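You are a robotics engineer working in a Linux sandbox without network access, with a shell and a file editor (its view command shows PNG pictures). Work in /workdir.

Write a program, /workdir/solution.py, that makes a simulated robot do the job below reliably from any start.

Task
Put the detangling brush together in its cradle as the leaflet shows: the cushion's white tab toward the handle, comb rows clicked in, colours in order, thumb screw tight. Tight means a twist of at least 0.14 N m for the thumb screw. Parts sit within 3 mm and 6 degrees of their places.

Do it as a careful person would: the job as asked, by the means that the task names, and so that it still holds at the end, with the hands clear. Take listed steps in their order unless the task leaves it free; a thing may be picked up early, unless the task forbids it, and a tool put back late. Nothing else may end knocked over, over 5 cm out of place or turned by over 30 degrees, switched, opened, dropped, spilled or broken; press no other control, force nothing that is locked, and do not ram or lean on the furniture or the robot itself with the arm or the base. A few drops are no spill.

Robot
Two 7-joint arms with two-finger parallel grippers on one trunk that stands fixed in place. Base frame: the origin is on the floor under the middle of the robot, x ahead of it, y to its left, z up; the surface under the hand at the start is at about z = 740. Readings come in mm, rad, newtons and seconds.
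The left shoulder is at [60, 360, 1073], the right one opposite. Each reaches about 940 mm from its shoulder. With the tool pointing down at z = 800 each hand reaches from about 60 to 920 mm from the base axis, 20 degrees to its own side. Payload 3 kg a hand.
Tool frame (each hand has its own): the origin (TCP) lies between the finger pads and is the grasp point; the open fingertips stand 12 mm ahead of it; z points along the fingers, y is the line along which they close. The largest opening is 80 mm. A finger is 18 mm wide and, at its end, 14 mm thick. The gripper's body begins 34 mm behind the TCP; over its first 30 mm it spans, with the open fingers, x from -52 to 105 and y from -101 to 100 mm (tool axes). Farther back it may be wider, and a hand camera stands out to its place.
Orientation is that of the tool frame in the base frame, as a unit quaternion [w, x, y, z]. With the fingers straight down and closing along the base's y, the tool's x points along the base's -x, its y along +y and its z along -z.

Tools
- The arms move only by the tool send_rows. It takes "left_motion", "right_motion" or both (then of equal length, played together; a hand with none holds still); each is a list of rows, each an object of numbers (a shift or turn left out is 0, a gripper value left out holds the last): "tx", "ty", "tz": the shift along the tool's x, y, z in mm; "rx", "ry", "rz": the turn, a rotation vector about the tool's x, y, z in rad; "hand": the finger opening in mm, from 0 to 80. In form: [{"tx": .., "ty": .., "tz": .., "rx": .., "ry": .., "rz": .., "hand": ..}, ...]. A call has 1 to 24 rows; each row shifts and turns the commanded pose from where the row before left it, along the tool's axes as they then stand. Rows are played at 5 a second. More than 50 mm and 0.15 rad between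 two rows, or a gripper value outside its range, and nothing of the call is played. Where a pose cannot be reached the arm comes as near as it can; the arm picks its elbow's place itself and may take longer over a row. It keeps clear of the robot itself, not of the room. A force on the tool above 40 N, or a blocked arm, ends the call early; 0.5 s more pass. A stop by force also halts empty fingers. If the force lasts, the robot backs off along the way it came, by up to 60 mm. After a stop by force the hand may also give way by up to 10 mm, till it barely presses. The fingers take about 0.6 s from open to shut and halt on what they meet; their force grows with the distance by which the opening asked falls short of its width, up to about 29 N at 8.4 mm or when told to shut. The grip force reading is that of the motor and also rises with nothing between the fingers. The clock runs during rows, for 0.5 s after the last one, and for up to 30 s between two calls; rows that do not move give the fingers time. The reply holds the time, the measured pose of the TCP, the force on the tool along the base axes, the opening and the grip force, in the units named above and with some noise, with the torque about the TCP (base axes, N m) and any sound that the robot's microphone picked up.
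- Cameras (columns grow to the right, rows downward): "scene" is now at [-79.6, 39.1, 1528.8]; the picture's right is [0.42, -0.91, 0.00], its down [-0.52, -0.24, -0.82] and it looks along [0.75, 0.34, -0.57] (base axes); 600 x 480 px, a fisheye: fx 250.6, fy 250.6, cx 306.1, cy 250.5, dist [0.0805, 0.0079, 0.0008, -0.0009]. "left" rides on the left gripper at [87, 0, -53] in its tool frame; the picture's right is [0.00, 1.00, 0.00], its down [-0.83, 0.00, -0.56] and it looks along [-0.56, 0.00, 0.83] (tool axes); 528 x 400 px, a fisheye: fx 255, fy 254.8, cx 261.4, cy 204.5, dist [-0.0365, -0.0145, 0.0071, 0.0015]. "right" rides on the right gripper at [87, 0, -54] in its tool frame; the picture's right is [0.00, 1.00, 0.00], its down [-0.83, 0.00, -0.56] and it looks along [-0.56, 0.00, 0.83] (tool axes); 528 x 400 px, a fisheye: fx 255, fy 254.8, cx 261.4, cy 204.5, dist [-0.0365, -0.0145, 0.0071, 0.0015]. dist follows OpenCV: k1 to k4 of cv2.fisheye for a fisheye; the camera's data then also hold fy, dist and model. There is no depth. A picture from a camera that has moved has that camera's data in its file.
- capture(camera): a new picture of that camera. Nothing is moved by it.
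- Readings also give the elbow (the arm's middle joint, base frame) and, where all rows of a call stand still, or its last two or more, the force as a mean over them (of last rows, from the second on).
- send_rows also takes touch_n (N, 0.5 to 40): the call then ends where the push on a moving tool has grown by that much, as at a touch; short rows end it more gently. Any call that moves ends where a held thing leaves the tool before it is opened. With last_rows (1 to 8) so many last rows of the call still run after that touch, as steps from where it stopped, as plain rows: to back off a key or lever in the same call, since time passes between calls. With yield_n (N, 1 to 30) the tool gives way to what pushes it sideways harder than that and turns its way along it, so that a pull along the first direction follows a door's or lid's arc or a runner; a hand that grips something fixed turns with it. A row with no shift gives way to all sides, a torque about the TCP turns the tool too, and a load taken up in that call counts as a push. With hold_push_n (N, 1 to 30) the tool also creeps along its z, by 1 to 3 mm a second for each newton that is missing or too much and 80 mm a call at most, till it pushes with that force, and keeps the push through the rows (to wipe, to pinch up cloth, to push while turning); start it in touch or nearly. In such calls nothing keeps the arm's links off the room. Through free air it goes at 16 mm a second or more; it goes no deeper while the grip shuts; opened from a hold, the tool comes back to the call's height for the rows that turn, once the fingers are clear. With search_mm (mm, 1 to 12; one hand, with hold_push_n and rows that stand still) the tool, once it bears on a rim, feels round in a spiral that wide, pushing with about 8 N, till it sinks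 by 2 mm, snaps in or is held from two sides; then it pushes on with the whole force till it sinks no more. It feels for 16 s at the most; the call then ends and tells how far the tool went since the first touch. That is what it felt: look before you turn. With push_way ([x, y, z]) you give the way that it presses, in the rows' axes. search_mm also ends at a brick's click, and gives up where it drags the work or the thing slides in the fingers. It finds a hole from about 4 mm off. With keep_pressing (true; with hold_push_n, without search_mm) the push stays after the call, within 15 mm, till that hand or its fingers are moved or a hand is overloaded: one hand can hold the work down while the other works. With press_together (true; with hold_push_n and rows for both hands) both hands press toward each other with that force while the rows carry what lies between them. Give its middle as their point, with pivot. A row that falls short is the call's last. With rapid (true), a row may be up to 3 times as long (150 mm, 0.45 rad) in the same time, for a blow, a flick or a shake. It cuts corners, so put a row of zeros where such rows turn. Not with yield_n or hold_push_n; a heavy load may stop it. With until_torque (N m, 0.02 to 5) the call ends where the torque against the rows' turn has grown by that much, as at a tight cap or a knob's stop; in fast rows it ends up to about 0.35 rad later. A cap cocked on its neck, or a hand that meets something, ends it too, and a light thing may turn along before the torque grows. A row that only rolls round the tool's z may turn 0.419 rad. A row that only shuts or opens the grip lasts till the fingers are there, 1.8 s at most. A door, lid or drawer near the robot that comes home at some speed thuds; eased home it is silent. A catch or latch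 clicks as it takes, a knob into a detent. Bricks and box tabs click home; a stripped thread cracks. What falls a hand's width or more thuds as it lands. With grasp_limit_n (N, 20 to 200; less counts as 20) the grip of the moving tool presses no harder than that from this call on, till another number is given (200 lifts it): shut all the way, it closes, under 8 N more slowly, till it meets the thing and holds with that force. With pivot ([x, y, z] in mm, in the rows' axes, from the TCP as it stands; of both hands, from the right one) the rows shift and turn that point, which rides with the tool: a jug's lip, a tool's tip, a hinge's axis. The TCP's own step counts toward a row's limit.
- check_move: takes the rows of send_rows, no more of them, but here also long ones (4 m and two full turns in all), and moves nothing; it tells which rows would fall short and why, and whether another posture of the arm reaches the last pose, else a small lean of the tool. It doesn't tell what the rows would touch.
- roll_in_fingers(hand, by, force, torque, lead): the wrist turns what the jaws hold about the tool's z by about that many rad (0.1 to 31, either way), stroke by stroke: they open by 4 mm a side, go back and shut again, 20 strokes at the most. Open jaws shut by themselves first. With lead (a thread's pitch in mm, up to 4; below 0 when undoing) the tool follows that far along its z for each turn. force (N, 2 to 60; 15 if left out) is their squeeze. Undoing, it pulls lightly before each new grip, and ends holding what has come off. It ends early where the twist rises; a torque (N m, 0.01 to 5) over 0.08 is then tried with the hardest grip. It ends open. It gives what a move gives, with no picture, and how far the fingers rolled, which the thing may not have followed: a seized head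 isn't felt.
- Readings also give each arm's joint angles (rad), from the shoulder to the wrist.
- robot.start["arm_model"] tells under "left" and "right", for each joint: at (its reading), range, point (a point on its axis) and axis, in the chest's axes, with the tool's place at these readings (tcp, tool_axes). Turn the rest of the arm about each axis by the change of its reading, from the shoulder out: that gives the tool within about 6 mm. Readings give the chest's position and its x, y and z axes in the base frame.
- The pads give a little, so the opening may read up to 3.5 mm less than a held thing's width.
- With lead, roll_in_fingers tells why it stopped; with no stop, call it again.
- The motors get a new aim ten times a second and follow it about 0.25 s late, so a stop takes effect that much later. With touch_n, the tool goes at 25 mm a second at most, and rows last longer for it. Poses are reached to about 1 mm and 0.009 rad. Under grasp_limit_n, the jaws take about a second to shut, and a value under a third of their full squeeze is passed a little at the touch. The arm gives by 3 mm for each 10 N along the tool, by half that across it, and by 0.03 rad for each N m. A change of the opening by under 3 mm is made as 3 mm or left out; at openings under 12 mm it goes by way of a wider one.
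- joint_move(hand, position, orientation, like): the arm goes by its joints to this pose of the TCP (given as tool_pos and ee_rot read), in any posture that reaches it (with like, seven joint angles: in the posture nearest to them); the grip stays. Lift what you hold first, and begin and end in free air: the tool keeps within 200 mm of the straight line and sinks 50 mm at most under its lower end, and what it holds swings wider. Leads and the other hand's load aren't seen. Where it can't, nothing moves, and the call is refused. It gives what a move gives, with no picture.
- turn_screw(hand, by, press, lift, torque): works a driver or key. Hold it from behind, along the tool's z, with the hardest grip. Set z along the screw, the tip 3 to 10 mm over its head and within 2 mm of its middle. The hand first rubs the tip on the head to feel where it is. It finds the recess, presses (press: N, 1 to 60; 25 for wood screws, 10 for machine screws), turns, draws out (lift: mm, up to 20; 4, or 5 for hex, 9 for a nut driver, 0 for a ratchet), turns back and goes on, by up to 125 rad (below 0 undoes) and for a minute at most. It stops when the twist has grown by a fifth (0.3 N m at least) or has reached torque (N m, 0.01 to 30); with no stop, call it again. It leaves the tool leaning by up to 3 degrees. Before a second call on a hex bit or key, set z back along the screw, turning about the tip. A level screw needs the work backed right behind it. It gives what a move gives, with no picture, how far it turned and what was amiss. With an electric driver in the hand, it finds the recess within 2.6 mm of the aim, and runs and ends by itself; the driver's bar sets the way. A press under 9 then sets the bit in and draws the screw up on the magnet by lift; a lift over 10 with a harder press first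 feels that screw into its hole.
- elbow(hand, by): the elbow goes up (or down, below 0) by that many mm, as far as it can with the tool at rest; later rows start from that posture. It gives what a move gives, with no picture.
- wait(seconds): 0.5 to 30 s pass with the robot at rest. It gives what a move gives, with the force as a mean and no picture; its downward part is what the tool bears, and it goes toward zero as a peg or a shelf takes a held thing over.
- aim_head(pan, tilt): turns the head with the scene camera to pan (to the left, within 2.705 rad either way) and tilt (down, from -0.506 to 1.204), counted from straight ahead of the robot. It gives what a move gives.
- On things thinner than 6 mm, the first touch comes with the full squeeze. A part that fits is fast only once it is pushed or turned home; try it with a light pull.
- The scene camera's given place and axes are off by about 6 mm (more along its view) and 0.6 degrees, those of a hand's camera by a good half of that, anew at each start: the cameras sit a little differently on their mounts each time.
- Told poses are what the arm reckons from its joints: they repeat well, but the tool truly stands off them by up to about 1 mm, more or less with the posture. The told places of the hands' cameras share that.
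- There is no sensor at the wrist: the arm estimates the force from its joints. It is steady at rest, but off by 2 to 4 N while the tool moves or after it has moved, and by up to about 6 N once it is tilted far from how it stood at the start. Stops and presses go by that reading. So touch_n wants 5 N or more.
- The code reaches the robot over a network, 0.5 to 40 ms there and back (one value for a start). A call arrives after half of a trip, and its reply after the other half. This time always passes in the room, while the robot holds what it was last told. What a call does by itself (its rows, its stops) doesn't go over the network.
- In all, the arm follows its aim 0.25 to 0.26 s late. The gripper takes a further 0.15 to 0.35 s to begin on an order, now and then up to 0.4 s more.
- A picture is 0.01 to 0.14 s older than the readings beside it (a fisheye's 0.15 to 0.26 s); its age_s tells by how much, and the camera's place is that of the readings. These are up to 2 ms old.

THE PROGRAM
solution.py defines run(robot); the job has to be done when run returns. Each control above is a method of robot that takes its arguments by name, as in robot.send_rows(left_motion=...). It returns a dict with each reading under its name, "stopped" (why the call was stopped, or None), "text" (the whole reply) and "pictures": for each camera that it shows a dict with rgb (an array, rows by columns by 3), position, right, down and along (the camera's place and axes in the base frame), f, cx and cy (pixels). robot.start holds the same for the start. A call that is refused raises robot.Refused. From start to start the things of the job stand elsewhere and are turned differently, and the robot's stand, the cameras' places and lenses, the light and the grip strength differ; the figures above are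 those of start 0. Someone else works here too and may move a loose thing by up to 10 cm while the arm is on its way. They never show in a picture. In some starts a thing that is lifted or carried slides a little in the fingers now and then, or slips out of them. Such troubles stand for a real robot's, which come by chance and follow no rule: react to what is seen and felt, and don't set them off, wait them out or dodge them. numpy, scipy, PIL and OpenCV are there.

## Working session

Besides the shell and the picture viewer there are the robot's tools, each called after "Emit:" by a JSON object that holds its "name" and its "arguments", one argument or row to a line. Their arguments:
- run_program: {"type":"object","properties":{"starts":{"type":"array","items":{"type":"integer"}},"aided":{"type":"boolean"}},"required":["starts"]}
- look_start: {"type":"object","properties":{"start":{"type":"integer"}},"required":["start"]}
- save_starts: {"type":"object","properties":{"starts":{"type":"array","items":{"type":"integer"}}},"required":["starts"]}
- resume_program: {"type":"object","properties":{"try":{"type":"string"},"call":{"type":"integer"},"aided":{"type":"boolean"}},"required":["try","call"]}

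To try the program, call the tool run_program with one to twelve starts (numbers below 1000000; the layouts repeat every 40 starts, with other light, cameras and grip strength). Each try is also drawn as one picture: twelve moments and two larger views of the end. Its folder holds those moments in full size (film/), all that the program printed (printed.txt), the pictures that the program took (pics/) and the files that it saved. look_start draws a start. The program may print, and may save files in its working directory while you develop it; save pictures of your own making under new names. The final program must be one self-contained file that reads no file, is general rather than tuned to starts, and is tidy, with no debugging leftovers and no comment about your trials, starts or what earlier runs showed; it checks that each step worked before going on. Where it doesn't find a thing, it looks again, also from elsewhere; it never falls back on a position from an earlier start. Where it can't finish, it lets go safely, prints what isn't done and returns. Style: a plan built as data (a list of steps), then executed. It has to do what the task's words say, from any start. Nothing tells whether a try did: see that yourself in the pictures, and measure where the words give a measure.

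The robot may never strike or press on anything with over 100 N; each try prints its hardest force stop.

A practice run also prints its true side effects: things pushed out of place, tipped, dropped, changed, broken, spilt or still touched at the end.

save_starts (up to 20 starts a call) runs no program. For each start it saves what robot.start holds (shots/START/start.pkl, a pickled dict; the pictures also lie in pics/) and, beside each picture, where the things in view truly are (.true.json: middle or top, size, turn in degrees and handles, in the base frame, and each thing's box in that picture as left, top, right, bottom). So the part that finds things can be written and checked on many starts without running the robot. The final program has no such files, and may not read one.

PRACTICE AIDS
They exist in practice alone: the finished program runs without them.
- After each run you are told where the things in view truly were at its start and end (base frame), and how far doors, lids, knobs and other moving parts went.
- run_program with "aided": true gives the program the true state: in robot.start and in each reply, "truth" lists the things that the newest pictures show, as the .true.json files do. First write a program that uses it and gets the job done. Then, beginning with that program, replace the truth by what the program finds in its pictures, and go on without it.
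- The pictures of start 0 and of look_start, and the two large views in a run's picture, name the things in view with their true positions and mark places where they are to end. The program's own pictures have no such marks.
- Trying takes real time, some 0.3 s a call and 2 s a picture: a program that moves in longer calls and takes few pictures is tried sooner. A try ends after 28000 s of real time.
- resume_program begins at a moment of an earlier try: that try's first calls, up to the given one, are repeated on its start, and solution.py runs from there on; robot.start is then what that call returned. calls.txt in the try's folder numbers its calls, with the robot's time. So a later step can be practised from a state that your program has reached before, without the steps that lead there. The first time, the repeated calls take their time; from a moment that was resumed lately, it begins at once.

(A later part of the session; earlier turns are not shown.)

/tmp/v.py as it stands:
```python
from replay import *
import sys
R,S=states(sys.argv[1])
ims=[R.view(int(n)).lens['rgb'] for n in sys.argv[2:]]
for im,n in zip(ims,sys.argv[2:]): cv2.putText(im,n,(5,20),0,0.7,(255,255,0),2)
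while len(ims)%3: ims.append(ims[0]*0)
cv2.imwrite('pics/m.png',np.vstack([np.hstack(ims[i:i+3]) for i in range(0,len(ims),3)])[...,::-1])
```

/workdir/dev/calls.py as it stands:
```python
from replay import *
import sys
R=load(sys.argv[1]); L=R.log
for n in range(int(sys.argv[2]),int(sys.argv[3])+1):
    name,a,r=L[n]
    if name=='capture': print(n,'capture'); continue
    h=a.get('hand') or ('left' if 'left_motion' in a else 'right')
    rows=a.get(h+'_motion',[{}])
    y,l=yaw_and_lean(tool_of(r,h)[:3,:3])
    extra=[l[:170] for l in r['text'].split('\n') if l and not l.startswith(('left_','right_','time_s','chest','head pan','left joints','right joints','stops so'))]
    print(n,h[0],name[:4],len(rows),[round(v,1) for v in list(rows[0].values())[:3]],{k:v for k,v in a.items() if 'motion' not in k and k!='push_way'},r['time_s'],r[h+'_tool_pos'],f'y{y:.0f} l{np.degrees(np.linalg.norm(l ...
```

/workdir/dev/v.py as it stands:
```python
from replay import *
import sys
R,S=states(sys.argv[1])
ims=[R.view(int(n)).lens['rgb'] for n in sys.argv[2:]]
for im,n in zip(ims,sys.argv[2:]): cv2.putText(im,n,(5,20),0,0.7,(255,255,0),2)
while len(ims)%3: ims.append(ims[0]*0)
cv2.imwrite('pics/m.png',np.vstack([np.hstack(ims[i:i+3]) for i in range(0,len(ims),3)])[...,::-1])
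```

```bash
cd /workdir && cat dev/src/a_head* dev/src/c_parts* dev/src/e_arm*
```

```text
"""Assemble the detangling brush in its cradle with two arms and their hand cameras.

Lengths are in mm and angles in rad unless a name says degrees. A pose is a 4x4 matrix.
"""
from collections import namedtuple
from functools import cached_property, lru_cache
from itertools import islice, product

import cv2
import numpy as np
from scipy import ndimage
from scipy.spatial.transform import Rotation

# ---------------------------------------------------------------- poses

LEVEL = np.eye(3)
AHEAD, LEFT, UP = LEVEL


def turn(axis, degrees):
    """Rotation matrix about a named axis."""
    return Rotation.from_euler(axis, degrees, degrees=True).as_matrix()


def pose(position=(0, 0, 0), rotation=None):
    matrix = np.eye(4)
    matrix[:3, 3] = position
    if rotation is not None:
        matrix[:3, :3] = rotation
    return matrix


def inverse(matrix):
    return pose(-matrix[:3, :3].T @ matrix[:3, 3], matrix[:3, :3].T)


def apply(matrix, points):
    return np.asarray(points, float) @ matrix[:3, :3].T + matrix[:3, 3]


def small_pose(step):
    """Pose from three shifts and a rotation vector."""
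    return pose(step[:3], Rotation.from_rotvec(step[3:6]).as_matrix())


def pose_step(matrix):
    return np.concatenate([matrix[:3, 3], Rotation.from_matrix(matrix[:3, :3]).as_rotvec()])


def shifted(matrix, shift):
    return pose(matrix[:3, 3] + shift, matrix[:3, :3])


def nudged(matrix, step, axes):
    """The pose shifted, and turned about its own origin, along these axes."""
    return pose(matrix[:3, 3] + axes @ step[:3], Rotation.from_rotvec(axes @ step[3:6]).as_matrix() @ matrix[:3, :3])


def gap(a, b):
    """Distance and angle in degrees between two poses."""
    angle = Rotation.from_matrix(a[:3, :3].T @ b[:3, :3]).magnitude()
    return float(np.linalg.norm(a[:3, 3] - b[:3, 3])), float(np.degrees(angle))


def near(a, b, distance, degrees):
    return bool((np.array(gap(a, b)) < (distance, degrees)).all())


def lattice(xs, ys, z):
    """A level grid of points."""
    return np.stack(np.meshgrid(xs, ys, [z], indexing='ij'), -1)[:, :, 0].astype(float)


def unit(vectors):
    return vectors / np.maximum(np.linalg.norm(vectors, axis=-1, keepdims=True), 1e-9)


def heading(vector):
    """Direction of a vector in the table's plane, in degrees."""
    return float(np.degrees(np.arctan2(vector[1], vector[0])))


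def wrap(degrees):
    return (degrees + 180.0) % 360.0 - 180.0


# ---------------------------------------------------------------- the kit
# The brush's frame has its origin on the table under the middle of the pocket, and x toward the handle.

TABLE_HEIGHT = 740.0        # roughly; it is measured at the start
ROW_COLOURS = ['red', 'orange', 'yellow', 'green', 'blue']      # from the tip toward the handle
RIM_HEIGHT, POCKET_FLOOR, CUSHION_HEIGHT, FRAME_HEIGHT = 22.0, 17.0, 12.0, 8.0
SLOT_PITCH, SCREW_HOLE, HOLDER_HEIGHT = 16.0, 64.0, 17.5
THREAD_LENGTH, THREAD_PITCH = 6.0, 1.0

BACK = Shape([
    Block((0, 0), (103.4, 55.4), (9, RIM_HEIGHT), 10, 'purple'),
    Block((68, 0), (36, 23.6), (9, RIM_HEIGHT), 0, 'purple'),
    Block((117.3, 0), (94.6, 23.2), (9, RIM_HEIGHT), 10, 'purple'),
    Block((0, 0), (88, 46), (POCKET_FLOOR, RIM_HEIGHT), 0, 'purple', cut=True),
    Block((44, 0), (10, 17.2), (POCKET_FLOOR + 2, RIM_HEIGHT), 0, 'purple', cut=True),
    Block((SCREW_HOLE, 0), (5.1, 5.1), (10, RIM_HEIGHT), 2.55, 'purple', cut=True),
], 2.5)
CRADLE = Shape([Block((27, 0), (196, 87.6), (0, 7.8), 0, 'brown'), Block((-56, 0), (7, 31), (1, 17), 0, 'brown')]
               + [Block((x, side * y), size, (1, top), 0, 'brown') for side in (-1, 1)
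                  for x, y, size, top in ((-28, 33, (17, 8), 17), (28, 33, (17, 8), 17), (56, 22, (7, 11), 17),
                                          (105, 17, (19, 8), 17), (80, 34, (7, 7), 10))], 3.0)
RACK = Shape([Block((0, 0), (183.6, 51.8), (0, 3.8), 0, 'brown')]
             + [Block((36 * slot + side * 6.2, 0), (4, 29.6), (1, 11), 0, 'brown')
                for slot in range(-2, 3) for side in (-1, 1)], 3.0)
HOLDER = Shape([Block((0, 0), (26, 26), (0, HOLDER_HEIGHT), 13, 'brown'),
                Block((0, 0), (6, 6), (1, HOLDER_HEIGHT), 3, 'brown', cut=True)], 1.5)
CUSHION, CUSHION_GRIPPED = (         # the fingers squash its rubber a little
    Shape([Block((0, 0), (87, 45 * squash), (0, 4.9), 0, 'black'),
           Block((0, 0), (82.2, 41 * squash), (1, CUSHION_HEIGHT), 0, 'black'),
           Block((45.4, 0), (6, 14.4), (2.4, 5.2), 0, 'white'),
           Block((39.4, 0), (4.4, 14.6), (10, CUSHION_HEIGHT + 0.3), 0, 'white')]
          + [Block((SLOT_PITCH * slot, 0), (7.5, 33 * squash), (3, CUSHION_HEIGHT), 0, 'black', cut=True)
             for slot in range(-2, 3)]) for squash in (1.0, 0.96))
FRAME = Shape([Block((0, 0), (104, 56), (0, FRAME_HEIGHT), 10.5, 'white'),
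               Block((62, 0), (30, 22), (0, FRAME_HEIGHT), 0, 'white'),
               Block((0, 0), (83.4, 42), (0, FRAME_HEIGHT), 0, 'white', cut=True),
               Block((SCREW_HOLE, 0), (6.4, 6.4), (0, FRAME_HEIGHT), 3.2, 'white', cut=True)])
# A comb row stands on its foot at z = 0; the screw's origin is under its knob, the shank points down.
ROWS = {colour: Shape([Block((0, 0), (6.4, 31.6), (0, 10), 0, colour),
                       Block((0, 0), (8.2, 36.5), (9, 16.5), 0, colour)]
                      + [Block((0, 6.6 * (tooth - 2.5)), (3.9, 3.9), (15.5, 32.5), 1.95, colour, taper=0.65)
                         for tooth in range(6)], 1.6) for colour in ROW_COLOURS}
SCREW, SCREW_GRIPPED = (             # the hand's shadow changes its colours
    Shape([Block((0, 0), (21.2, 21.2), (0, 12), 10.6, knob), Block((0, 0), (4.6, 4.6), (-15.5, 1), 2.3, shank)], 1.3)
    for knob, shank in (('pink', 'steel'), ('shaded pink', 'shaded steel')))

# A hold: the point between the pads and the line along which they close (part's frame), the part's width there,
# how far the fingertips reach below the point, a cost for being a worse hold, and a shift toward the camera's side.
Hold = namedtuple('Hold', 'point axis width depth cost lead', defaults=(0.0,))
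ROW_HOLDS = ([Hold((0, 0, 12.75 + aside), LEFT, 36.5, depth, 0.8 * abs(aside) + cost)
              for aside in (0, 4, -4, 7.5, -7.5) for depth, cost in ((2.8, 0), (0.9, 7), (-0.6, 14))]
             + [Hold((0, aside, 16.25), UP, 32.5, 2.8, 8 + 0.5 * abs(aside)) for aside in (0, 6, -6, 11, -11)]
             + [Hold((0, aside, height), AHEAD, width, 2.8, 16 + 0.3 * abs(aside))
                for aside in (0, 12, -12) for height, width in ((12.75, 8.2), (3, 6.4), (26, 3.4))])
CUSHION_HOLDS = ([Hold((aside, 0, height), LEFT, width, depth, cost + 0.3 * abs(aside))
                  for height, width, depth, cost in ((8.5, 41, 1.5, 5), (2.45, 45, 6, 0)) for aside in (0, 15, -15, 28, -28)]
                 + [Hold((0, side * 15, 6), UP, CUSHION_HEIGHT, 2, 10) for side in (-1, 1)])
FRAME_HOLDS = ([Hold((aside, 0, 4), LEFT, 56, 2, 0.2 * abs(aside - 5)) for aside in (5, 28, -15, -30)]
               + [Hold((66, 0, 4), LEFT, 22, 2, 12)]
               + [Hold((-46.85, aside, 4), AHEAD, 10.3, 2, 16) for aside in (0, 10, -10)]
               + [Hold((along, side * aside, 4), UP, FRAME_HEIGHT, 2, 14)
                  for along, aside in ((67, 0), (47, 18), (-47, 18), (0, 23)) for side in (-1, 1)]
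               + [Hold((aside, side * 24.5, 4), LEFT, 7, 2, 16) for aside in (0, 20, -20) for side in (-1, 1)])
SCREW_HOLDS = ([Hold((0, 0, 6 + aside), turn('z', yaw) @ LEFT, 21.2, depth, abs(aside) + cost)
                for yaw in (0, 45, 90, 135) for aside in (0, 5, -5) for depth, cost in ((7, 0), (4, 3), (2.5, 9))]
               + [Hold((0, 0, 6), UP, 12, -4.2, 10), Hold((0, 0, -1.75), UP, 27.5, 5, 15)])

# A kind of part: its shape, the ways it can lie (the usual one first), the degrees about its z after which it
# looks the same, its holds, and its shape in the fingers if that differs. Then, how it is fitted: from which way
# of lying, by which hold and at which pitch of the fingers; the thing it goes into, its pose there, how deep it
# enters, the push, and whether it clicks.
Kind = namedtuple('Kind', 'shape rests symmetry holds gripped ready hold pitch seat home entry push clicks',
                  defaults=((LEVEL,), 360, (), None, 0, None, 0, None, None, 0.0, 0.0, False))
ON_SIDE = turn('y', 90)
KIT = {
    'brush back': Kind(BACK), 'rack': Kind(RACK), 'holder': Kind(HOLDER),
    'cushion': Kind(CUSHION, (LEVEL, turn('x', 180)), 360, CUSHION_HOLDS, CUSHION_GRIPPED, hold=CUSHION_HOLDS[0],
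                    seat='brush back', home=pose([0, 0, POCKET_FLOOR]), entry=5.0, push=10.0),
    **{colour + ' row': Kind(ROWS[colour], (ON_SIDE, LEVEL, turn('x', 90)), 180, ROW_HOLDS,
                             ready=1, hold=Hold((0, 0, 12.75), LEFT, 36.5, 1.5, 0, 2.5), seat='cushion',
                             home=pose([SLOT_PITCH * (slot - 2), 0, 3]), entry=9.0, push=24.0, clicks=True)
       for slot, colour in enumerate(ROW_COLOURS)},
    'frame': Kind(FRAME, holds=FRAME_HOLDS, hold=FRAME_HOLDS[0],
                  seat='cushion', home=pose([0, 0, RIM_HEIGHT - POCKET_FLOOR]), entry=7.0, push=10.0),
    'thumb screw': Kind(SCREW, (ON_SIDE, turn('y', 180)), 3, SCREW_HOLDS, SCREW_GRIPPED,
                        hold=Hold((0, 0, 7), LEFT, 21.2, 5.5, 0), pitch=55, seat='frame',
                        home=pose([SCREW_HOLE, 0, FRAME_HEIGHT + THREAD_LENGTH]), entry=9.5, push=6.0),
}


@lru_cache
def twins(symmetry):
    """The turns about its z that leave a part looking the same."""
    return np.array([turn('z', yaw) for yaw in range(0, 360, symmetry)])


def nearest_twin(kind, where, other):
    """Of the poses in which a part looks as it does at `where`, the one that is turned most like `other`."""
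    turns = twins(kind.symmetry)
    return where @ pose(rotation=turns[(turns * (where[:3, :3].T @ other[:3, :3])).sum((1, 2)).argmax()])


Rest = namedtuple('Rest', 'number degrees pose')


def nearest_rest(kind, where):
    """The way of lying that a pose is nearest to, how far it is off, and its twin that the rest describes."""
    turns = twins(kind.symmetry)
    agreement = np.array([rest[2] @ turns @ where[2, :3] for rest in kind.rests])
    number, twin = np.unravel_index(agreement.argmax(), agreement.shape)
    return Rest(int(number), np.degrees(np.arccos(min(agreement.max(), 1.0))), where @ pose(rotation=turns[twin].T))


def laid_flat(kind, where, surface):
    """The pose that a part would settle into on a level surface."""
    rest = nearest_rest(kind, where)
    lean = Rotation.align_vectors([UP], [rest.pose[:3, :3] @ kind.rests[rest.number][2]])[0].as_matrix()
    return resting(kind.shape, lean @ rest.pose[:3, :3], [*apply(where, kind.shape.box.mean(0))[:2], surface])

# ---------------------------------------------------------------- arms

DOWN = np.diag([-1.0, 1.0, -1.0])       # fingers straight down, camera toward the robot
ROW_SHIFT, ROW_TURN, ROWS_PER_CALL = 45.0, 0.14, 24
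ROW_KEYS = 'tx', 'ty', 'tz', 'rx', 'ry', 'rz'
REST = [{'tx': 0.0}]


def upright(position, yaw, tilt=0.0):
    """Tool pose with the fingers down; `tilt` leans it about its y so that the camera rises."""
    return pose(position, turn('z', yaw) @ DOWN @ turn('y', tilt))


def yaw_and_lean(rotation):
    """A tool orientation as a yaw in degrees followed by a lean (rotation vector, base axes)."""
    axis = np.cross(-UP, rotation[:, 2])
    lean = unit(axis) * np.arctan2(np.linalg.norm(axis), -rotation[2, 2])
    return heading(Rotation.from_rotvec(-lean).apply(-rotation[:, 0])), lean


class Stopped(Exception):
    """A step did not work out; the text says what was seen or felt."""


class Arm:
    """One arm with its gripper and camera."""

    def __init__(self, robot, name, readings):
        self.robot, self.name, self.readings = robot, name, readings
        self.side = 1 if name == 'left' else -1
        self.shoulder = np.array(robot.start['chest position']) + robot.start['arm_model'][name]['point'][0]
        self.mount = np.zeros(6)
        self.aim, self.doubt = self.tool, 1.0
        self.clicks = 0     # how many snaps have been heard

    @property
    def tool(self):
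        w, x, y, z = self.readings[self.name + '_ee_rot']
        return pose(self.readings[self.name + '_tool_pos'], Rotation.from_quat([x, y, z, w]).as_matrix())

    @property
    def opening(self):
        return self.readings[self.name + '_opening']

    @property
    def downward(self):
        """The way down, in the tool's axes."""
        return list(map(float, -self.aim[2, :3]))

    def call(self, control, **arguments):
        """A control after which the commanded pose is taken from the readings."""
        reply = getattr(self.robot, control)(**arguments)
        self.readings.update(reply)
        self.aim, self.doubt = self.tool, 1.0
        self.clicks += any(line.startswith('heard') and 'snap' in line for line in reply['text'].splitlines())
        return reply

    def send(self, rows, **options):
        """Play rows in as many calls as they need; the last reply is returned.

        The joints move in steps, so the tool stands a little off its commanded pose. That pose is
        therefore followed through the rows and drawn only gradually toward the readings.
        """
        for start in range(0, len(rows), ROWS_PER_CALL):
            batch, aim, doubt = rows[start:start + ROWS_PER_CALL], self.aim, self.doubt
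            for row in batch:
                aim = aim @ small_pose([row.get(key, 0.0) for key in ROW_KEYS])
            doubt += (gap(aim, self.aim)[0] / 300) ** 2
            reply = self.call('send_rows', **{self.name + '_motion': batch}, **options)
            if reply['stopped'] or 'hold_push_n' in options:
                break
            if not near(aim, self.tool, 2.5, 2.5):      # the arm may still be on its way
                self.call('send_rows', **{self.name + '_motion': REST * 3})
            if near(aim, self.tool, 2.5, 2.5):
                gain = doubt / (doubt + 1)
                self.aim, self.doubt = aim @ small_pose(gain * pose_step(inverse(aim) @ self.tool)), gain
        return reply

    def twist(self, tool):
        """The wrist's turn from the arm's plane in degrees, on the side on which the joint allows it."""
        offset = yaw_and_lean(tool[:3, :3])[0] - heading(tool[:3, 3] - self.shoulder)
        return wrap(offset + 45 * self.side) - 45 * self.side

    def reaches(self, tool, spare=6.0):
        """Whether a pose lies well within the arm's stretch and the wrist's turn."""
        flange = tool[:3, 3] - 207 * tool[:3, 2] - self.shoulder
        along = flange @ tool[:3, 2]
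        stretch = np.hypot(along, np.sqrt(max(flange @ flange - along ** 2, 0)) - 88)
        lean = np.degrees(np.linalg.norm(yaw_and_lean(tool[:3, :3])[1]))
        return stretch < 719 - spare and abs(self.twist(tool) + 45 * self.side) < 149 - lean

    def path(self, start, goal, step):
        """Poses along a straight line from `start` on, with the wrist turning the way its joint allows."""
        leans = [yaw_and_lean(end[:3, :3])[1] for end in (start, goal)]
        yaws = [self.twist(end) + heading(end[:3, 3] - self.shoulder) for end in (start, goal)]
        swing = np.hypot(np.radians(yaws[1] - yaws[0]), np.linalg.norm(leans[1] - leans[0]))
        count = int(max(1, np.ceil(gap(start, goal)[0] / step), np.ceil(1.1 * swing / ROW_TURN)))
        return [pose(start[:3, 3] + share * (goal[:3, 3] - start[:3, 3]),
                     Rotation.from_rotvec(leans[0] + share * (leans[1] - leans[0])).as_matrix()
                     @ turn('z', yaws[0] + share * (yaws[1] - yaws[0])) @ DOWN)
                for share in np.linspace(0, 1, count + 1)]

    def move(self, goal, opening=None, step=ROW_SHIFT, rest=0, **options):
        """Go to a tool pose on a straight line."""
        path = self.path(self.aim, goal, step)
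        rows = [dict(zip(ROW_KEYS, map(float, pose_step(inverse(last) @ here)))) for last, here in zip(path, path[1:])]
        if opening is not None:
            rows[0]['hand'] = float(opening)
        return self.send(rows + REST * rest, **options)

    def go(self, goal, **options):
        """A move that is to meet nothing."""
        stopped = self.move(goal, **options)['stopped']
        if stopped:
            raise Stopped(f'the {self.name} arm was stopped: {stopped}')

    def unwind(self, goal):
        """Go to a pose in free air by the joints, into the posture that is most like the one at the start."""
        x, y, z, w = map(float, Rotation.from_matrix(goal[:3, :3]).as_quat())
        self.call('joint_move', hand=self.name, position=goal[:3, 3].tolist(), orientation=[w, x, y, z],
                  like=list(map(float, self.robot.start[self.name + '_joint angles'])))

    def grip(self, opening, **options):
        return self.send([{'hand': float(opening)}] + REST * 2, **options)

    def look(self):
        picture = self.robot.capture(camera=self.name)['pictures'][self.name]
        return View(picture, self.tool, self.opening, self.mount)
```

```bash
cd /workdir && cat dev/src/f_bench*; cat dev/replay.py dev/relief.py; ./py dev/calls.py runs/025_start49 380 415
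```

```text
# ---------------------------------------------------------------- the bench

ON_TABLE = [4, 4, 0.01, 1e-4, 1e-4, 0.15]       # slack of a thing that lies flat
PROPPED = [4, 4, 4, 0.15, 0.15, 0.15]           # slack of a thing that may lean on another
IN_FINGERS = [2, 2, 2, 0.02, 0.1, 0.02]         # slack of a held thing, along the tool's axes
WORK_AREA = (330, 430)                          # half spans round the brush in which parts are sought
CLOSE = 260.0                                   # nearness from which a view shows how a part lies
LEAST_OVERLAP, CONVINCING = 0.35, 2.1            # a sighting's least overlap, and the merit that ends the search
LEAST_PROOF = 0.88                              # overlap and edge support together that bear out a close sighting
LEAFLET_LEAN = 33.0                             # degrees from upright

Sighting = namedtuple('Sighting', 'merit overlap pose views')
NOT_SEEN = Sighting(0.0, 0.0, None, [])


class Part(Thing):
    """A thing of the kit. Its pose is None while it is in a hand or isn't found."""

    def __init__(self, name):
        self.name, self.kind = name, KIT[name]
        super().__init__(self.kind.shape, None)
        self.views = []         # the closest views of it since it last moved
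        self.sure = False       # whether it has been seen from close by, or put down, since
        self.fitted = False
        self.failed = []        # grasps that didn't work, in its own frame
        self.place = None       # where it was last known to be
        self.missing = False    # whether a search for it was in vain
        self.doubts = []        # places where it seemed to be, but a close look didn't bear that out

    def forget(self):
        if self.pose is not None:
            self.place = self.middle
        self.pose, self.views, self.sure = None, [], False

    def doubted(self, place):
        return any(np.hypot(*(place - other)[:2]) < 90 for other in self.doubts)

    @property
    def rest(self):
        return nearest_rest(self.kind, self.pose)


def nearness(view, point):
    """The distance from which a view shows a point, counting a slanting look as farther."""
    sight = view.camera()[:3, 3] - point
    return np.linalg.norm(sight) ** 1.5 / max(sight[2], 1.0) ** 0.5 if view.shows(view.project([point]))[0] else np.inf


def closest(views, point):
    """The three views that show a point best, each from a place of its own, less any much worse than the first."""
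    entries = distinct([(-nearness(view, point), view) for view in views], lambda a, b: gap(a[1].told, b[1].told)[0] > 40, 3)
    return [view for merit, view in entries if merit > 2.5 * entries[0][0]]


class Bench:
    """What the pictures have told of the table: the kit, the leaflet behind it and other things."""

    def __init__(self):
        self.table = TABLE_HEIGHT
        self.parts = {name: Part(name) for name in KIT}
        self.back = self.parts['brush back']
        self.leaflet = None                                     # a point of its foot and the way behind it
        self.clutter, self.large = np.zeros((0, 2)), np.zeros(0, bool)
        self.wood = None                                        # outline of the wooden top

    def things(self, *without):
        """All that has a known place, but for those named."""
        known = [part for part in self.parts.values() if part.pose is not None and part not in without]
        return known + [Thing(CRADLE, self.back.pose)] * (self.back in known)

    def loose(self):
        return [part for part in self.parts.values() if part.kind.seat and not part.fitted]

    def surface(self, part):
        return self.table + (BACK.box[0, 2] if part is self.back else 0.0)

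    def home(self, part):
        return self.parts[part.kind.seat].pose @ part.kind.home

    def caught(self, part):
        """Whether the screw stands in its hole, where it can't be lifted without the brush."""
        return part.shape is SCREW and near(nearest_twin(part.kind, part.pose, self.home(part)), self.home(part), 5, 12)

    def on_brush(self, part):
        """Whether a loose part lies over the brush's head or the hole for the screw."""
        x, y, z = apply(inverse(self.back.pose), part.skin(5)).T
        return bool(((z > POCKET_FLOOR - 2) & ((np.abs(x) < 53) & (np.abs(y) < 29) | (np.hypot(x - SCREW_HOLE, y) < 18))).any())

    def before_leaflet(self, points):
        """How far points lie before the foot of the leaflet."""
        return np.inf if self.leaflet is None else (self.leaflet[0] - points[..., :2]) @ self.leaflet[1]

    def on_wood(self, point):
        """How far a point lies inside the wooden top."""
        return cv2.pointPolygonTest(self.wood, (float(point[0]), float(point[1])), True)

    def sunk(self, part, thing):
        """How deep a loose part would be in the table or in other things if it lay as this thing does."""
        points = thing.skin(5)
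        return -min(other.distance(points).min() for other in self.things(part)), self.table - points[:, 2].min()

    def settled(self, part, guess, views, reaches):
        """A guess at a part's pose fitted to views: flat on the table and, unless it lies free there, leaning too."""
        others, level = self.things(part), laid_flat(part.kind, guess, self.surface(part))
        fits = [fit(Thing(part.shape, level, ON_TABLE), views, others, reaches)]
        if part in self.loose() and (self.sunk(part, fits[0])[0] > -0.5
                                     or not near(level, nearest_rest(part.kind, guess).pose, 2, 4)):
            fits.append(fit(Thing(part.shape, guess, PROPPED), views, others, reaches))
        return fits

    def judged(self, part, thing, views):
        """How well a pose of a part is borne out by the first view, and by the others."""
        others, rest = self.things(part), nearest_rest(part.kind, thing.pose)
        overlaps = [thing.overlap(view) or 0.0 for view in views]
        proofs = [overlap + 0.5 * thing.marks(view)
                  + (thing.support(view, others) if nearness(view, thing.middle) < CLOSE else 0.6 * overlap)
                  for overlap, view in zip(overlaps, views)]
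        merit = proofs[0] + 0.5 * np.mean(proofs[1:] or [0.5 * proofs[0]]) - 0.1 * (rest.number > 0)
        if part in self.loose():
            merit -= 0.08 * (thing.slack[2] > 1) + 0.1 * max(0.0, max(self.sunk(part, thing)) - 1.5)
        return Sighting(merit, overlaps[0], rest.pose, views)

    def identify(self, part, views, place, guesses=()):
        """The likeliest pose of a part near a place, by the first view and any others that agree with it."""
        def unlike(a, b):
            return gap(nearest_twin(part.kind, a[1], b[1]), b[1])[1] > 30

        def tried(poses, used, reaches=(6, 4, 2.5, 1.5)):
            return ranked(self.judged(part, thing, used) for guess in poses
                          for thing in self.settled(part, guess, used, reaches))

        close = nearness(views[0], place) < CLOSE
        if part in self.loose() and self.parts[part.kind.seat].fitted and np.hypot(*(self.home(part)[:3, 3] - place)[:2]) < 40:
            guesses = [*guesses, self.home(part)]
        span = np.ptp(part.shape.box, axis=0).max() / 2 + 30
        centre = np.array([*place[:2], self.surface(part)])
        found = ranked(entry for rest, count in zip(part.kind.rests, (10, 2, 2) if close else (2, 1))
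                       for entry in distinct(sightings(views[0], part.shape, rest, centre, (span, span), span / 40, 6),
                                             unlike, count))
        trials = tried([*guesses, *(guess for overlap, guess in found if overlap > max(0.2, 0.75 * found[0][0]))], views[:1])
        if len(views) > 1:
            trials = ranked(trials + tried([*guesses, *(trial.pose for trial in trials[:4])], views))
            if close and part in self.loose() and not (trials and trials[0].merit > CONVINCING):
                found = [entry for entry in tumbled(views, part.shape, centre) if nearest_rest(part.kind, entry[1]).degrees < 100]
                trials += tried([guess for _, guess in distinct(found, unlike, 8)], views, (10, 6, 4, 2.5, 1.5))
        return ranked(trials + [NOT_SEEN])[0]

    def likelihood(self, part, place):
        """Less than 1 for a place where something else would explain a patch of the part's tone."""
        alike = [thing for thing in self.things(part) if thing.shape.tone == part.shape.tone]
        taken = (part.doubted(place) or any(thing.distance(place[None])[0] < 10 for thing in alike)
                 or (np.linalg.norm(self.clutter[self.large] - place[:2], axis=1) < 8).any())
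        return 0.0 if self.before_leaflet(place) < 0 else 0.55 if taken else 1.0

    def find(self, part, views, centre=None, spans=WORK_AREA):
        """Seek a part in these views, the newest last; its pose is None if they don't show it."""
        centre = np.array([*(self.back.middle if centre is None else centre)[:2], self.surface(part)])
        found = [(overlap, np.append(apply(guess, part.shape.box.mean(0))[:2], centre[2])) for view in views
                 for overlap, guess in sightings(view, part.shape, part.kind.rests[0], centre, spans, 3.0, 15)]
        found = ranked((overlap * self.likelihood(part, place), place) for overlap, place in found)
        trials = [(LEAST_OVERLAP, NOT_SEEN)]
        for overlap, place in distinct(found, lambda a, b: np.linalg.norm(a[1] - b[1]) > 30, 3):
            gone = [index for index, view in enumerate(views) if self.shows_empty(view, part, place)]
            since = closest(views[max(gone, default=-1) + 1:], place)
            if since and overlap > 0.6 * found[0][0]:
                sighting = self.identify(part, since, place)
                trials.append((sighting.overlap * self.likelihood(part, place), sighting))
        part.forget()
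        _, _, part.pose, part.views = ranked(trials)[0][1]
        if part.pose is not None:       # its patch may have been taken for clutter
            apart = part.distance(np.insert(self.clutter, 2, self.table + 4, axis=1)) > 6
            self.clutter, self.large = self.clutter[apart], self.large[apart]
        return part.pose is not None

    def in_sight(self, view, points, *without):
        """Whether a view shows most of these points, with nothing in the way."""
        seen = view.shows(view.project(points))
        for thing in self.things(*without):
            seen[seen] = ~thing.hides(points[seen], view.camera()[:3, 3])
        return seen.mean() > 0.7

    def shows_empty(self, view, part, place):
        """Whether a view has a clear sight of a place and shows none of the part's tone there."""
        span = min(np.ptp(part.shape.box, axis=0)[1], 60) / 2 + 4
        points = place + lattice(*[np.linspace(-span, span, 12)] * 2, 6).reshape(-1, 3)
        return (nearness(view, place) < 700 and self.in_sight(view, points, part)
                and sample(view.likeness(part.shape.tone), view.project(points)).mean() < 0.03)

    def observe(self, view, target=None):
        """Bring the loose parts up to date with a new view; it was aimed at the target."""
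        for part in self.loose():
            if part.pose is None or part is not target and not self.in_sight(view, part.skin(60), part):
                continue
            distance, overlap = nearness(view, part.middle), part.overlap(view)
            if distance > 2 * CLOSE or overlap is None:
                continue
            best = min([nearness(other, part.middle) for other in part.views], default=0.0)
            if part is target or distance < min(CLOSE, 0.7 * best) or overlap < (0.3 if distance < CLOSE else 0.1):
                earlier = [other for other in closest([view] + part.views, part.middle) if gap(other.told, view.told)[0] > 40]
                sighting = self.identify(part, [view] + earlier[:2], part.middle, [part.pose])
                if sighting.overlap < LEAST_OVERLAP:
                    self.find(part, [view], part.middle, (140, 140))
                else:
                    part.sure &= near(sighting.pose, part.rest.pose, 5, 360) or part is target
                    part.pose, part.views = sighting.pose, sighting.views

    def confirm(self, part):
        """After close looks: be sure of a part's pose or, the first time that they fit it badly there, seek it anew."""
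        view = part.views[0]
        if (part.overlap(view) or 0.0) + part.support(view, self.things(part)) > LEAST_PROOF or part.doubted(part.middle):
            part.sure = True
        else:
            part.doubts.append(part.middle)
            part.pose = part.place = None

    def refit_brush(self, view, *before):
        """Fit the brush and what lies in it to a close view; `before` are things that hide some of it."""
        for part in (self.back, self.parts['cushion'], self.parts['frame']):
            if part is self.back or part.fitted:
                part.pose, play, reaches = (part.pose, 3.0, (4, 2.5, 1.5)) if part is self.back else (self.home(part), 1.2, (2, 1.5))
                others = self.things(part) + list(before)
                seen = fit(Thing(part.shape, part.pose, ON_TABLE), [view], others, reaches)
                if seen.support(view, others) > 0.3 and near(seen.pose, part.pose, play, 1.5):
                    part.pose = seen.pose

    def sits(self, part, view):
        """Whether a view shows a part at the pose in its seat that it is believed to have."""
        self.refit_brush(view)
        part.pose, others = nearest_twin(part.kind, self.home(part), part.pose), self.things(part)
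        seen = fit(Thing(part.shape, part.pose, [2, 2, 2, 0.05, 0.05, 0.05]), [view], others, (4, 2.5, 1.5))
        return seen.support(view, others) > 0.3 and near(seen.pose, part.pose, 3, 5)

    def find_leaflet(self, views):
        """Find the line behind the brush at which the wood gives way to white paper."""
        best = 0.0
        for yaw in np.arange(-8.0, 8.1, 1.0):
            axes = turn('z', yaw) @ self.back.pose[:3, :3]
            points = self.back.pose[:3, 3] + lattice(np.arange(-130, 131, 10), np.arange(150, 360), 0) @ axes.T
            paper, count = 0.0, 1e-6
            for view in views:
                pixels = view.project(points)
                seen = view.shows(pixels)
                paper += (seen * sample(view.likeness('white') - view.likeness('wood'), pixels)).sum(0)
                count += seen.sum(0)
            rise = np.convolve(paper / count, np.r_[np.ones(6), -np.ones(6)], 'valid')
            if rise.max() > best:
                best, self.leaflet = rise.max(), (points[len(points) // 2, rise.argmax() + 5, :2], axes[:2, 1])

    def find_clutter(self, views):
        """Note the wooden top, the spots that coloured things outside the kit take up, and which are large."""
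        points = lattice(np.arange(-280, 300, 4), np.arange(-560, 560, 4), 0) + [*self.back.middle[:2], self.table]
        foreign, wood, count = 0.0, 0.0, 1e-6
        for view in views:
            known = view.paint(np.zeros_like(view.clear), [c for thing in self.things() for c in thing.corners()])
            vivid = ramp(view.hsv[..., 1] - 0.33, 0.1) * ramp(view.hsv[..., 2] - 0.12, 0.1) * (1 - view.likeness('wood'))
            pixels = view.project(points)
            seen = view.shows(pixels)
            foreign += seen * sample(vivid * (1 - cv2.dilate(known, np.ones((7, 7), np.uint8))), pixels)
            wood += seen * sample(view.likeness('wood') * (view.hsv[..., 2] > 0.45), pixels)
            count += seen
        self.wood = cv2.convexHull(points[ndimage.binary_opening(wood / count > 0.6, np.ones((9, 9)))][:, :2].astype(np.float32))
        taken = ndimage.binary_opening((foreign / count > 0.55) & (self.before_leaflet(points) > 0), np.ones((3, 3)))
        labels, _ = ndimage.label(ndimage.binary_closing(taken, np.ones((3, 3))))
        self.clutter, self.large = points[labels > 0][:, :2], np.bincount(labels.ravel())[labels[labels > 0]] > 170

    def take_stock(self, views):
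        """Find all that isn't yet known in views of the whole table."""
        if self.leaflet is None:
            self.find_leaflet(views)
        for parts in ([self.parts['rack'], self.parts['holder']], self.loose()):
            for part in parts:
                if part.pose is None:
                    self.find(part, views)
            self.find_clutter(views)
"""replay a logged run offline: R=load(dir); views by call number"""
import sys; sys.path.insert(0,'/workdir/dev')
from lib import *
np.set_printoptions(suppress=True,linewidth=200)
def load(d):
    d=d if '/' in d else glob.glob(f'/workdir/runs/{d}')[0]
    L=pickle.load(open(d+'/log.pkl','rb'))
    files=dict(zip([i for i,l in enumerate(L) if l[0]=='capture'],sorted((f for f in glob.glob(d+'/pics/*.png') if '/000_' not in f),key=lambda f:int(os.path.basename(f).split('_')[0]))))
    class Robot:
        replay=1
        class Refused(Exception): pass
        class Over(BaseException): pass
        def __init__(s): s.n=0; s.log=L; s.dir=d; s.start=s.full(0); s.stop=10**9
        def full(s,n):
            r=dict(L[n][2]); r['pictures']={k:dict(v,rgb=cv2.imread(files[n] if n else f'{d}/pics/000_{k}.png')[...,::-1].copy()) for k,v in r['pictures'].items()}; return r
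        def view(s,n,mount=None):
            r=s.full(n); cam=L[n][1]['camera']; r={**next(l[2] for l in L[n::-1] if cam+'_ee_rot' in l[2]),**r}; return View(r['pictures'][cam],tool_of(r,cam),r[cam+'_opening'],np.zeros(6) if mount is None else mount)
        def __getattr__(s,name):
            def call(**a):
                s.n+=1
                if s.n>=min(len(L),s.stop+1) or L[s.n][0]!=name: raise s.Over(f'at {s.n}: {name}')
                return s.full(s.n)
            return call
    return Robot()
def upto(d,n):
    """the Job as it stood when call n had been answered and the next call was asked for"""
    R=load(d); R.stop=n; J=Job(R)
    try:
        for words,action,*a in PLAN:
            for _ in range(ATTEMPTS):
                try: action(J,*a); break
                except Stopped as e: print('  ',R.n,words,e); J.recover()
    except R.Over as e: print('replay ended',e)
    return J,R
def mounts_of(d):
    """quick: calibrate only"""
    import types
    R=load(d); J=Job(R); J.bench.take_stock=lambda v:None; J.survey(); return J,R
def states(d):
    R=load(d); return R,pickle.load(open(R.dir+'/state.pkl','rb'))
def bench_at(R,S,n):
    s=S[n]; B=Bench()
    for k,p in s['poses'].items():
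        B.parts[k].pose=p; B.parts[k].fitted=k in s['fitted']; B.parts[k].views=[view_at(R,S,m,n) for m in s['views'][k] if m]
    for k in ('table','leaflet','clutter','large','wood'): setattr(B,k,s[k])
    return B
def view_at(R,S,n,now=None):
    cam=R.log[n][1]['camera']; last=max(m for m in S if R.log[m][1]['camera']==cam)
    v=R.view(n,S[last]['mount']); v.n=n; return v
from replay import *
def arms_of(R): 
    rd=dict(R.start); return [Arm(R,n,rd) for n in ('right','left')]
def draw(B,P,c,span=130,tool=None,op=40,sc=3):
    m=P.relief.maps[0]-B.table; o=np.round(c[:2]-P.relief.origin).astype(int)
    im=cv2.applyColorMap(np.clip(m*5,0,255).astype(np.uint8),cv2.COLORMAP_VIRIDIS)
    im[P.relief.cells(P.part.skin())]=(0,0,255)
    if tool is not None: im[P.relief.cells(apply(tool,finger_points(op)))]=(255,255,255)
    im=im[o[0]-span:o[0]+span,o[1]-span:o[1]+span][::-1,::-1]
    return cv2.resize(im,None,fx=sc,fy=sc,interpolation=cv2.INTER_NEAREST)
380 capture
381 r send 1 [-0.0, -0.0, -6.5] {} 646.9 [658.2, -21.6, 820.6] y30 l0 [0.1, -0.2, -2.8] 80.1  
382 r send 11 [-0.0, 0.0, -0.0] {} 649.6 [658.5, -21.7, 820.8] y105 l0 [0.5, -1.6, -2.5] 80.1  
383 r send 1 [-0.1, -0.0, 0.0] {'touch_n': 8.0} 650.3 [658.1, -20.9, 820.7] y105 l0 [0.1, -1.4, -2.9] 80.1  
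384 r send 2 [0.0] {} 651.2 [658.1, -21.0, 820.8] y105 l0 [0.1, -1.4, -2.9] 80.1  
385 capture
386 r send 1 [-0.0, -0.0, -0.0] {} 656.7 [658.1, -20.9, 820.7] y105 l0 [0.1, -1.5, -2.9] 80.1  
387 r send 7 [0.4, -0.4, -0.0] {} 658.6 [661.2, -23.1, 820.2] y147 l20 [-0.2, -0.3, 0.0] 40.0  
388 r send 7 [1.5, -0.0, 4.2] {'touch_n': 8.0} 660.5 [661.4, -22.4, 789.7] y147 l20 [-1.4, 0.0, 0.3] 40.0  
389 r send 2 [0.0] {} 661.4 [661.5, -22.5, 789.9] y147 l20 [-1.3, 0.0, 0.3] 40.0  
390 capture
391 r send 1 [1.0, 0.3, 3.3] {} 665.9 [661.4, -23.5, 786.0] y147 l19 [-1.3, 0.9, 0.2] 40.0  
392 r send 7 [0.9, -0.0, 2.7] {'touch_n': 6.0} 667.8 [660.0, -22.3, 766.1] y147 l19 [0.4, 0.5, 2.3] 40.0  
393 r send 7 [0.3, -0.0, 0.8] {'touch_n': 6.0} 669.8 [660.9, -23.2, 760.4] y147 l19 [-0.2, -0.8, 1.2] 40.0  
394 r send 3 [0.0] {} 671.3 [662.2, -23.2, 763.2] y147 l19 [0.6, -0.5, 4.4] 0.0  
395 r send 3 [0.0] {} 672.4 [662.2, -23.2, 763.2] y147 l19 [0.7, -0.5, 4.4] 0.0  
396 r send 3 [39.5] {} 674.5 [662.0, -23.2, 763.3] y147 l19 [-0.8, -0.4, -1.6] 40.0  
397 r send 3 [-2.7, 0.0, -7.9] {} 675.6 [661.1, -23.0, 784.5] y147 l19 [0.1, 0.2, -1.5] 40.0  
398 r send 3 [0.0] {} 676.8 [660.9, -22.8, 784.4] y147 l19 [0.0, 0.2, -1.4] 40.0  
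399 r send 3 [-12.6, 0.2, -36.5] {} 678.6 [661.2, -22.9, 901.1] y147 l19 [0.8, 0.1, -0.7] 40.0  
400 r send 21 [-3.6, 25.2, -6.1] {} 683.3 [348.7, -448.7, 1051.3] y-0 l0 [1.7, 0.5, -3.4] 40.0  
401 r join 1 [] {'hand': 'right', 'position': [350.0, -450.0, 1050.3000813699105], 'orientation': [0.0, 0.0, 1.0, 0.0], 'like': [0.101, 0.049, 0.042, 1.962, -0.002, 1.131, 0.145]} 684.8 [350.1, -450.3, 1050.0] y-0 l0 [-0.5, -1.9, -2.4] 40.0  
402 r send 13 [-23.5, 33.1, 17.7] {} 688.1 [656.1, -19.5, 820.2] y30 l1 [-0.5, 0.6, -2.4] 80.1  
403 r send 3 [0.0] {} 690.0 [655.7, -19.9, 819.4] y30 l0 [-0.2, 0.9, -2.9] 80.1  
404 r send 2 [-0.8, -1.1, 2.2] {'touch_n': 8.0} 690.9 [657.8, -20.5, 815.6] y30 l0 [-1.1, 2.3, -1.8] 80.1  
405 r send 2 [0.0] {} 691.8 [657.8, -20.7, 815.8] y30 l0 [-1.1, 2.2, -1.8] 80.1  
406 capture
407 r send 1 [-0.0, -0.0, -5.6] {} 694.5 [657.7, -20.6, 820.8] y30 l0 [-0.4, 2.1, -3.3] 80.1  
408 r send 11 [0.6, -1.2, -0.0] {} 697.3 [659.2, -34.2, 821.6] y104 l0 [1.4, 0.6, -0.6] 80.1  
409 r send 1 [0.1, 0.1, 0.3] {'touch_n': 8.0} 698.0 [659.2, -34.4, 820.3] y104 l0 [1.0, 0.0, -0.2] 80.1  
410 r send 2 [0.0] {} 698.9 [659.2, -34.4, 820.4] y104 l0 [1.2, -0.1, -0.3] 80.1  
411 capture
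412 r send 2 [0.0, 0.0, -39.8] {} 704.4 [659.0, -34.6, 900.7] y104 l0 [2.2, -0.1, -0.7] 80.1  
413 r send 15 [22.1, 26.5, -10.0] {} 708.0 [349.9, -449.9, 1049.9] y0 l1 [2.1, 0.4, -0.6] 80.1  
414 r join 1 [] {'hand': 'right', 'position': [350.0, -450.0, 1050.3000813699105], 'orientation': [0.0, 0.0, 1.0, 0.0], 'like': [0.101, 0.049, 0.042, 1.962, -0.002, 1.131, 0.145]} 709.2 [350.0, -450.0, 1050.7] y0 l0 [0.7, -1.1, -0.1] 80.1  
415 l send 11 [-30.0, -31.1, 12.1] {} 712.1 [680.6, 107.6, 916.8] y-22 l0 [-1.6, 0.3, 0.0] 80.1  
```

```bash
cd /workdir && ./py dev/v.py runs/025_start49 380 385 390 406 411 && cat runs/025_start49/printed.txt | head -30; ls runs/025_start49; grep -n "blue" runs/025_start49/trace.txt | head -30
```

```text
FAILED 9 troubles
calls.txt
film
film.png
log.pkl
pics
printed.txt
solution.py
state.pkl
trace.txt
11:     blue row [658.  -20.  744.4] r0/0 ov 0.70 sup 0.47 nv3 err [1.  0.  0.4] ttilt 90
74:   #385 inspect -> blue row [658.4 -20.7 744.4] r0/0 ov 0.88 sup 0.80 nv3 err [ 1.4 -0.7  0.4] ttilt 90
75:#385 t651 approach shift right w36.5 m1.5 lean 20 blue row [658.4 -20.7 744.4] r0/0 ov 0.88 sup 0.80 nv3 err [ 1.4 -0.7  0.4] ttilt 90
76:click the blue comb row in: the fingers did not close on the blue row as expected
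78:   #411 inspect -> blue row [658.6 -35.  744.4] r0/0 ov 0.90 sup 0.73 nv2 err [ 1.6 -1.   0.4] ttilt 90
85:click the blue comb row in: there is no room to take the blue row
87:   #473 inspect -> blue row [658.5 -35.  744.4] r0/0 ov 0.91 sup 0.77 nv2 err [ 1.5 -1.   0.4] ttilt 90
88:click the blue comb row in: there is no room to take the blue row
90:   #487 inspect -> blue row [658.4 -35.3 745.1] r0/1 ov 0.91 sup 0.75 nv2 err [ 1.4 -1.3  1.1] ttilt 90
91:click the blue comb row in: there is no room to take the blue row
93:   #501 inspect -> blue row [658.6 -35.  744.4] r0/0 ov 0.90 sup 0.77 nv2 err [ 1.6 -1.   0.4] ttilt 90
94:click the blue comb row in: there is no room to take the blue row
96:   #514 inspect -> blue row [658.5 -34.9 744.4] r0/0 ov 0.90 sup 0.71 nv2 err [ 1.5 -0.9  0.4] ttilt 90
97:click the blue comb row in: there is no room to take the blue row
99:   #527 inspect -> blue row [658.5 -35.  744.4] r0/0 ov 0.90 sup 0.69 nv2 err [ 1.5 -1.   0.4] ttilt 90
100:click the blue comb row in: there is no room to take the blue row
102:   #540 inspect -> blue row [658.7 -35.  744.4] r0/0 ov 0.90 sup 0.70 nv2 err [ 1.7 -1.   0.4] ttilt 90
103:click the blue comb row in: there is no room to take the blue row
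105:Not done: click the blue comb row in; lay the frame on; set the thumb screw in its hole; tighten the thumb screw; look the brush over; take the hands away
```

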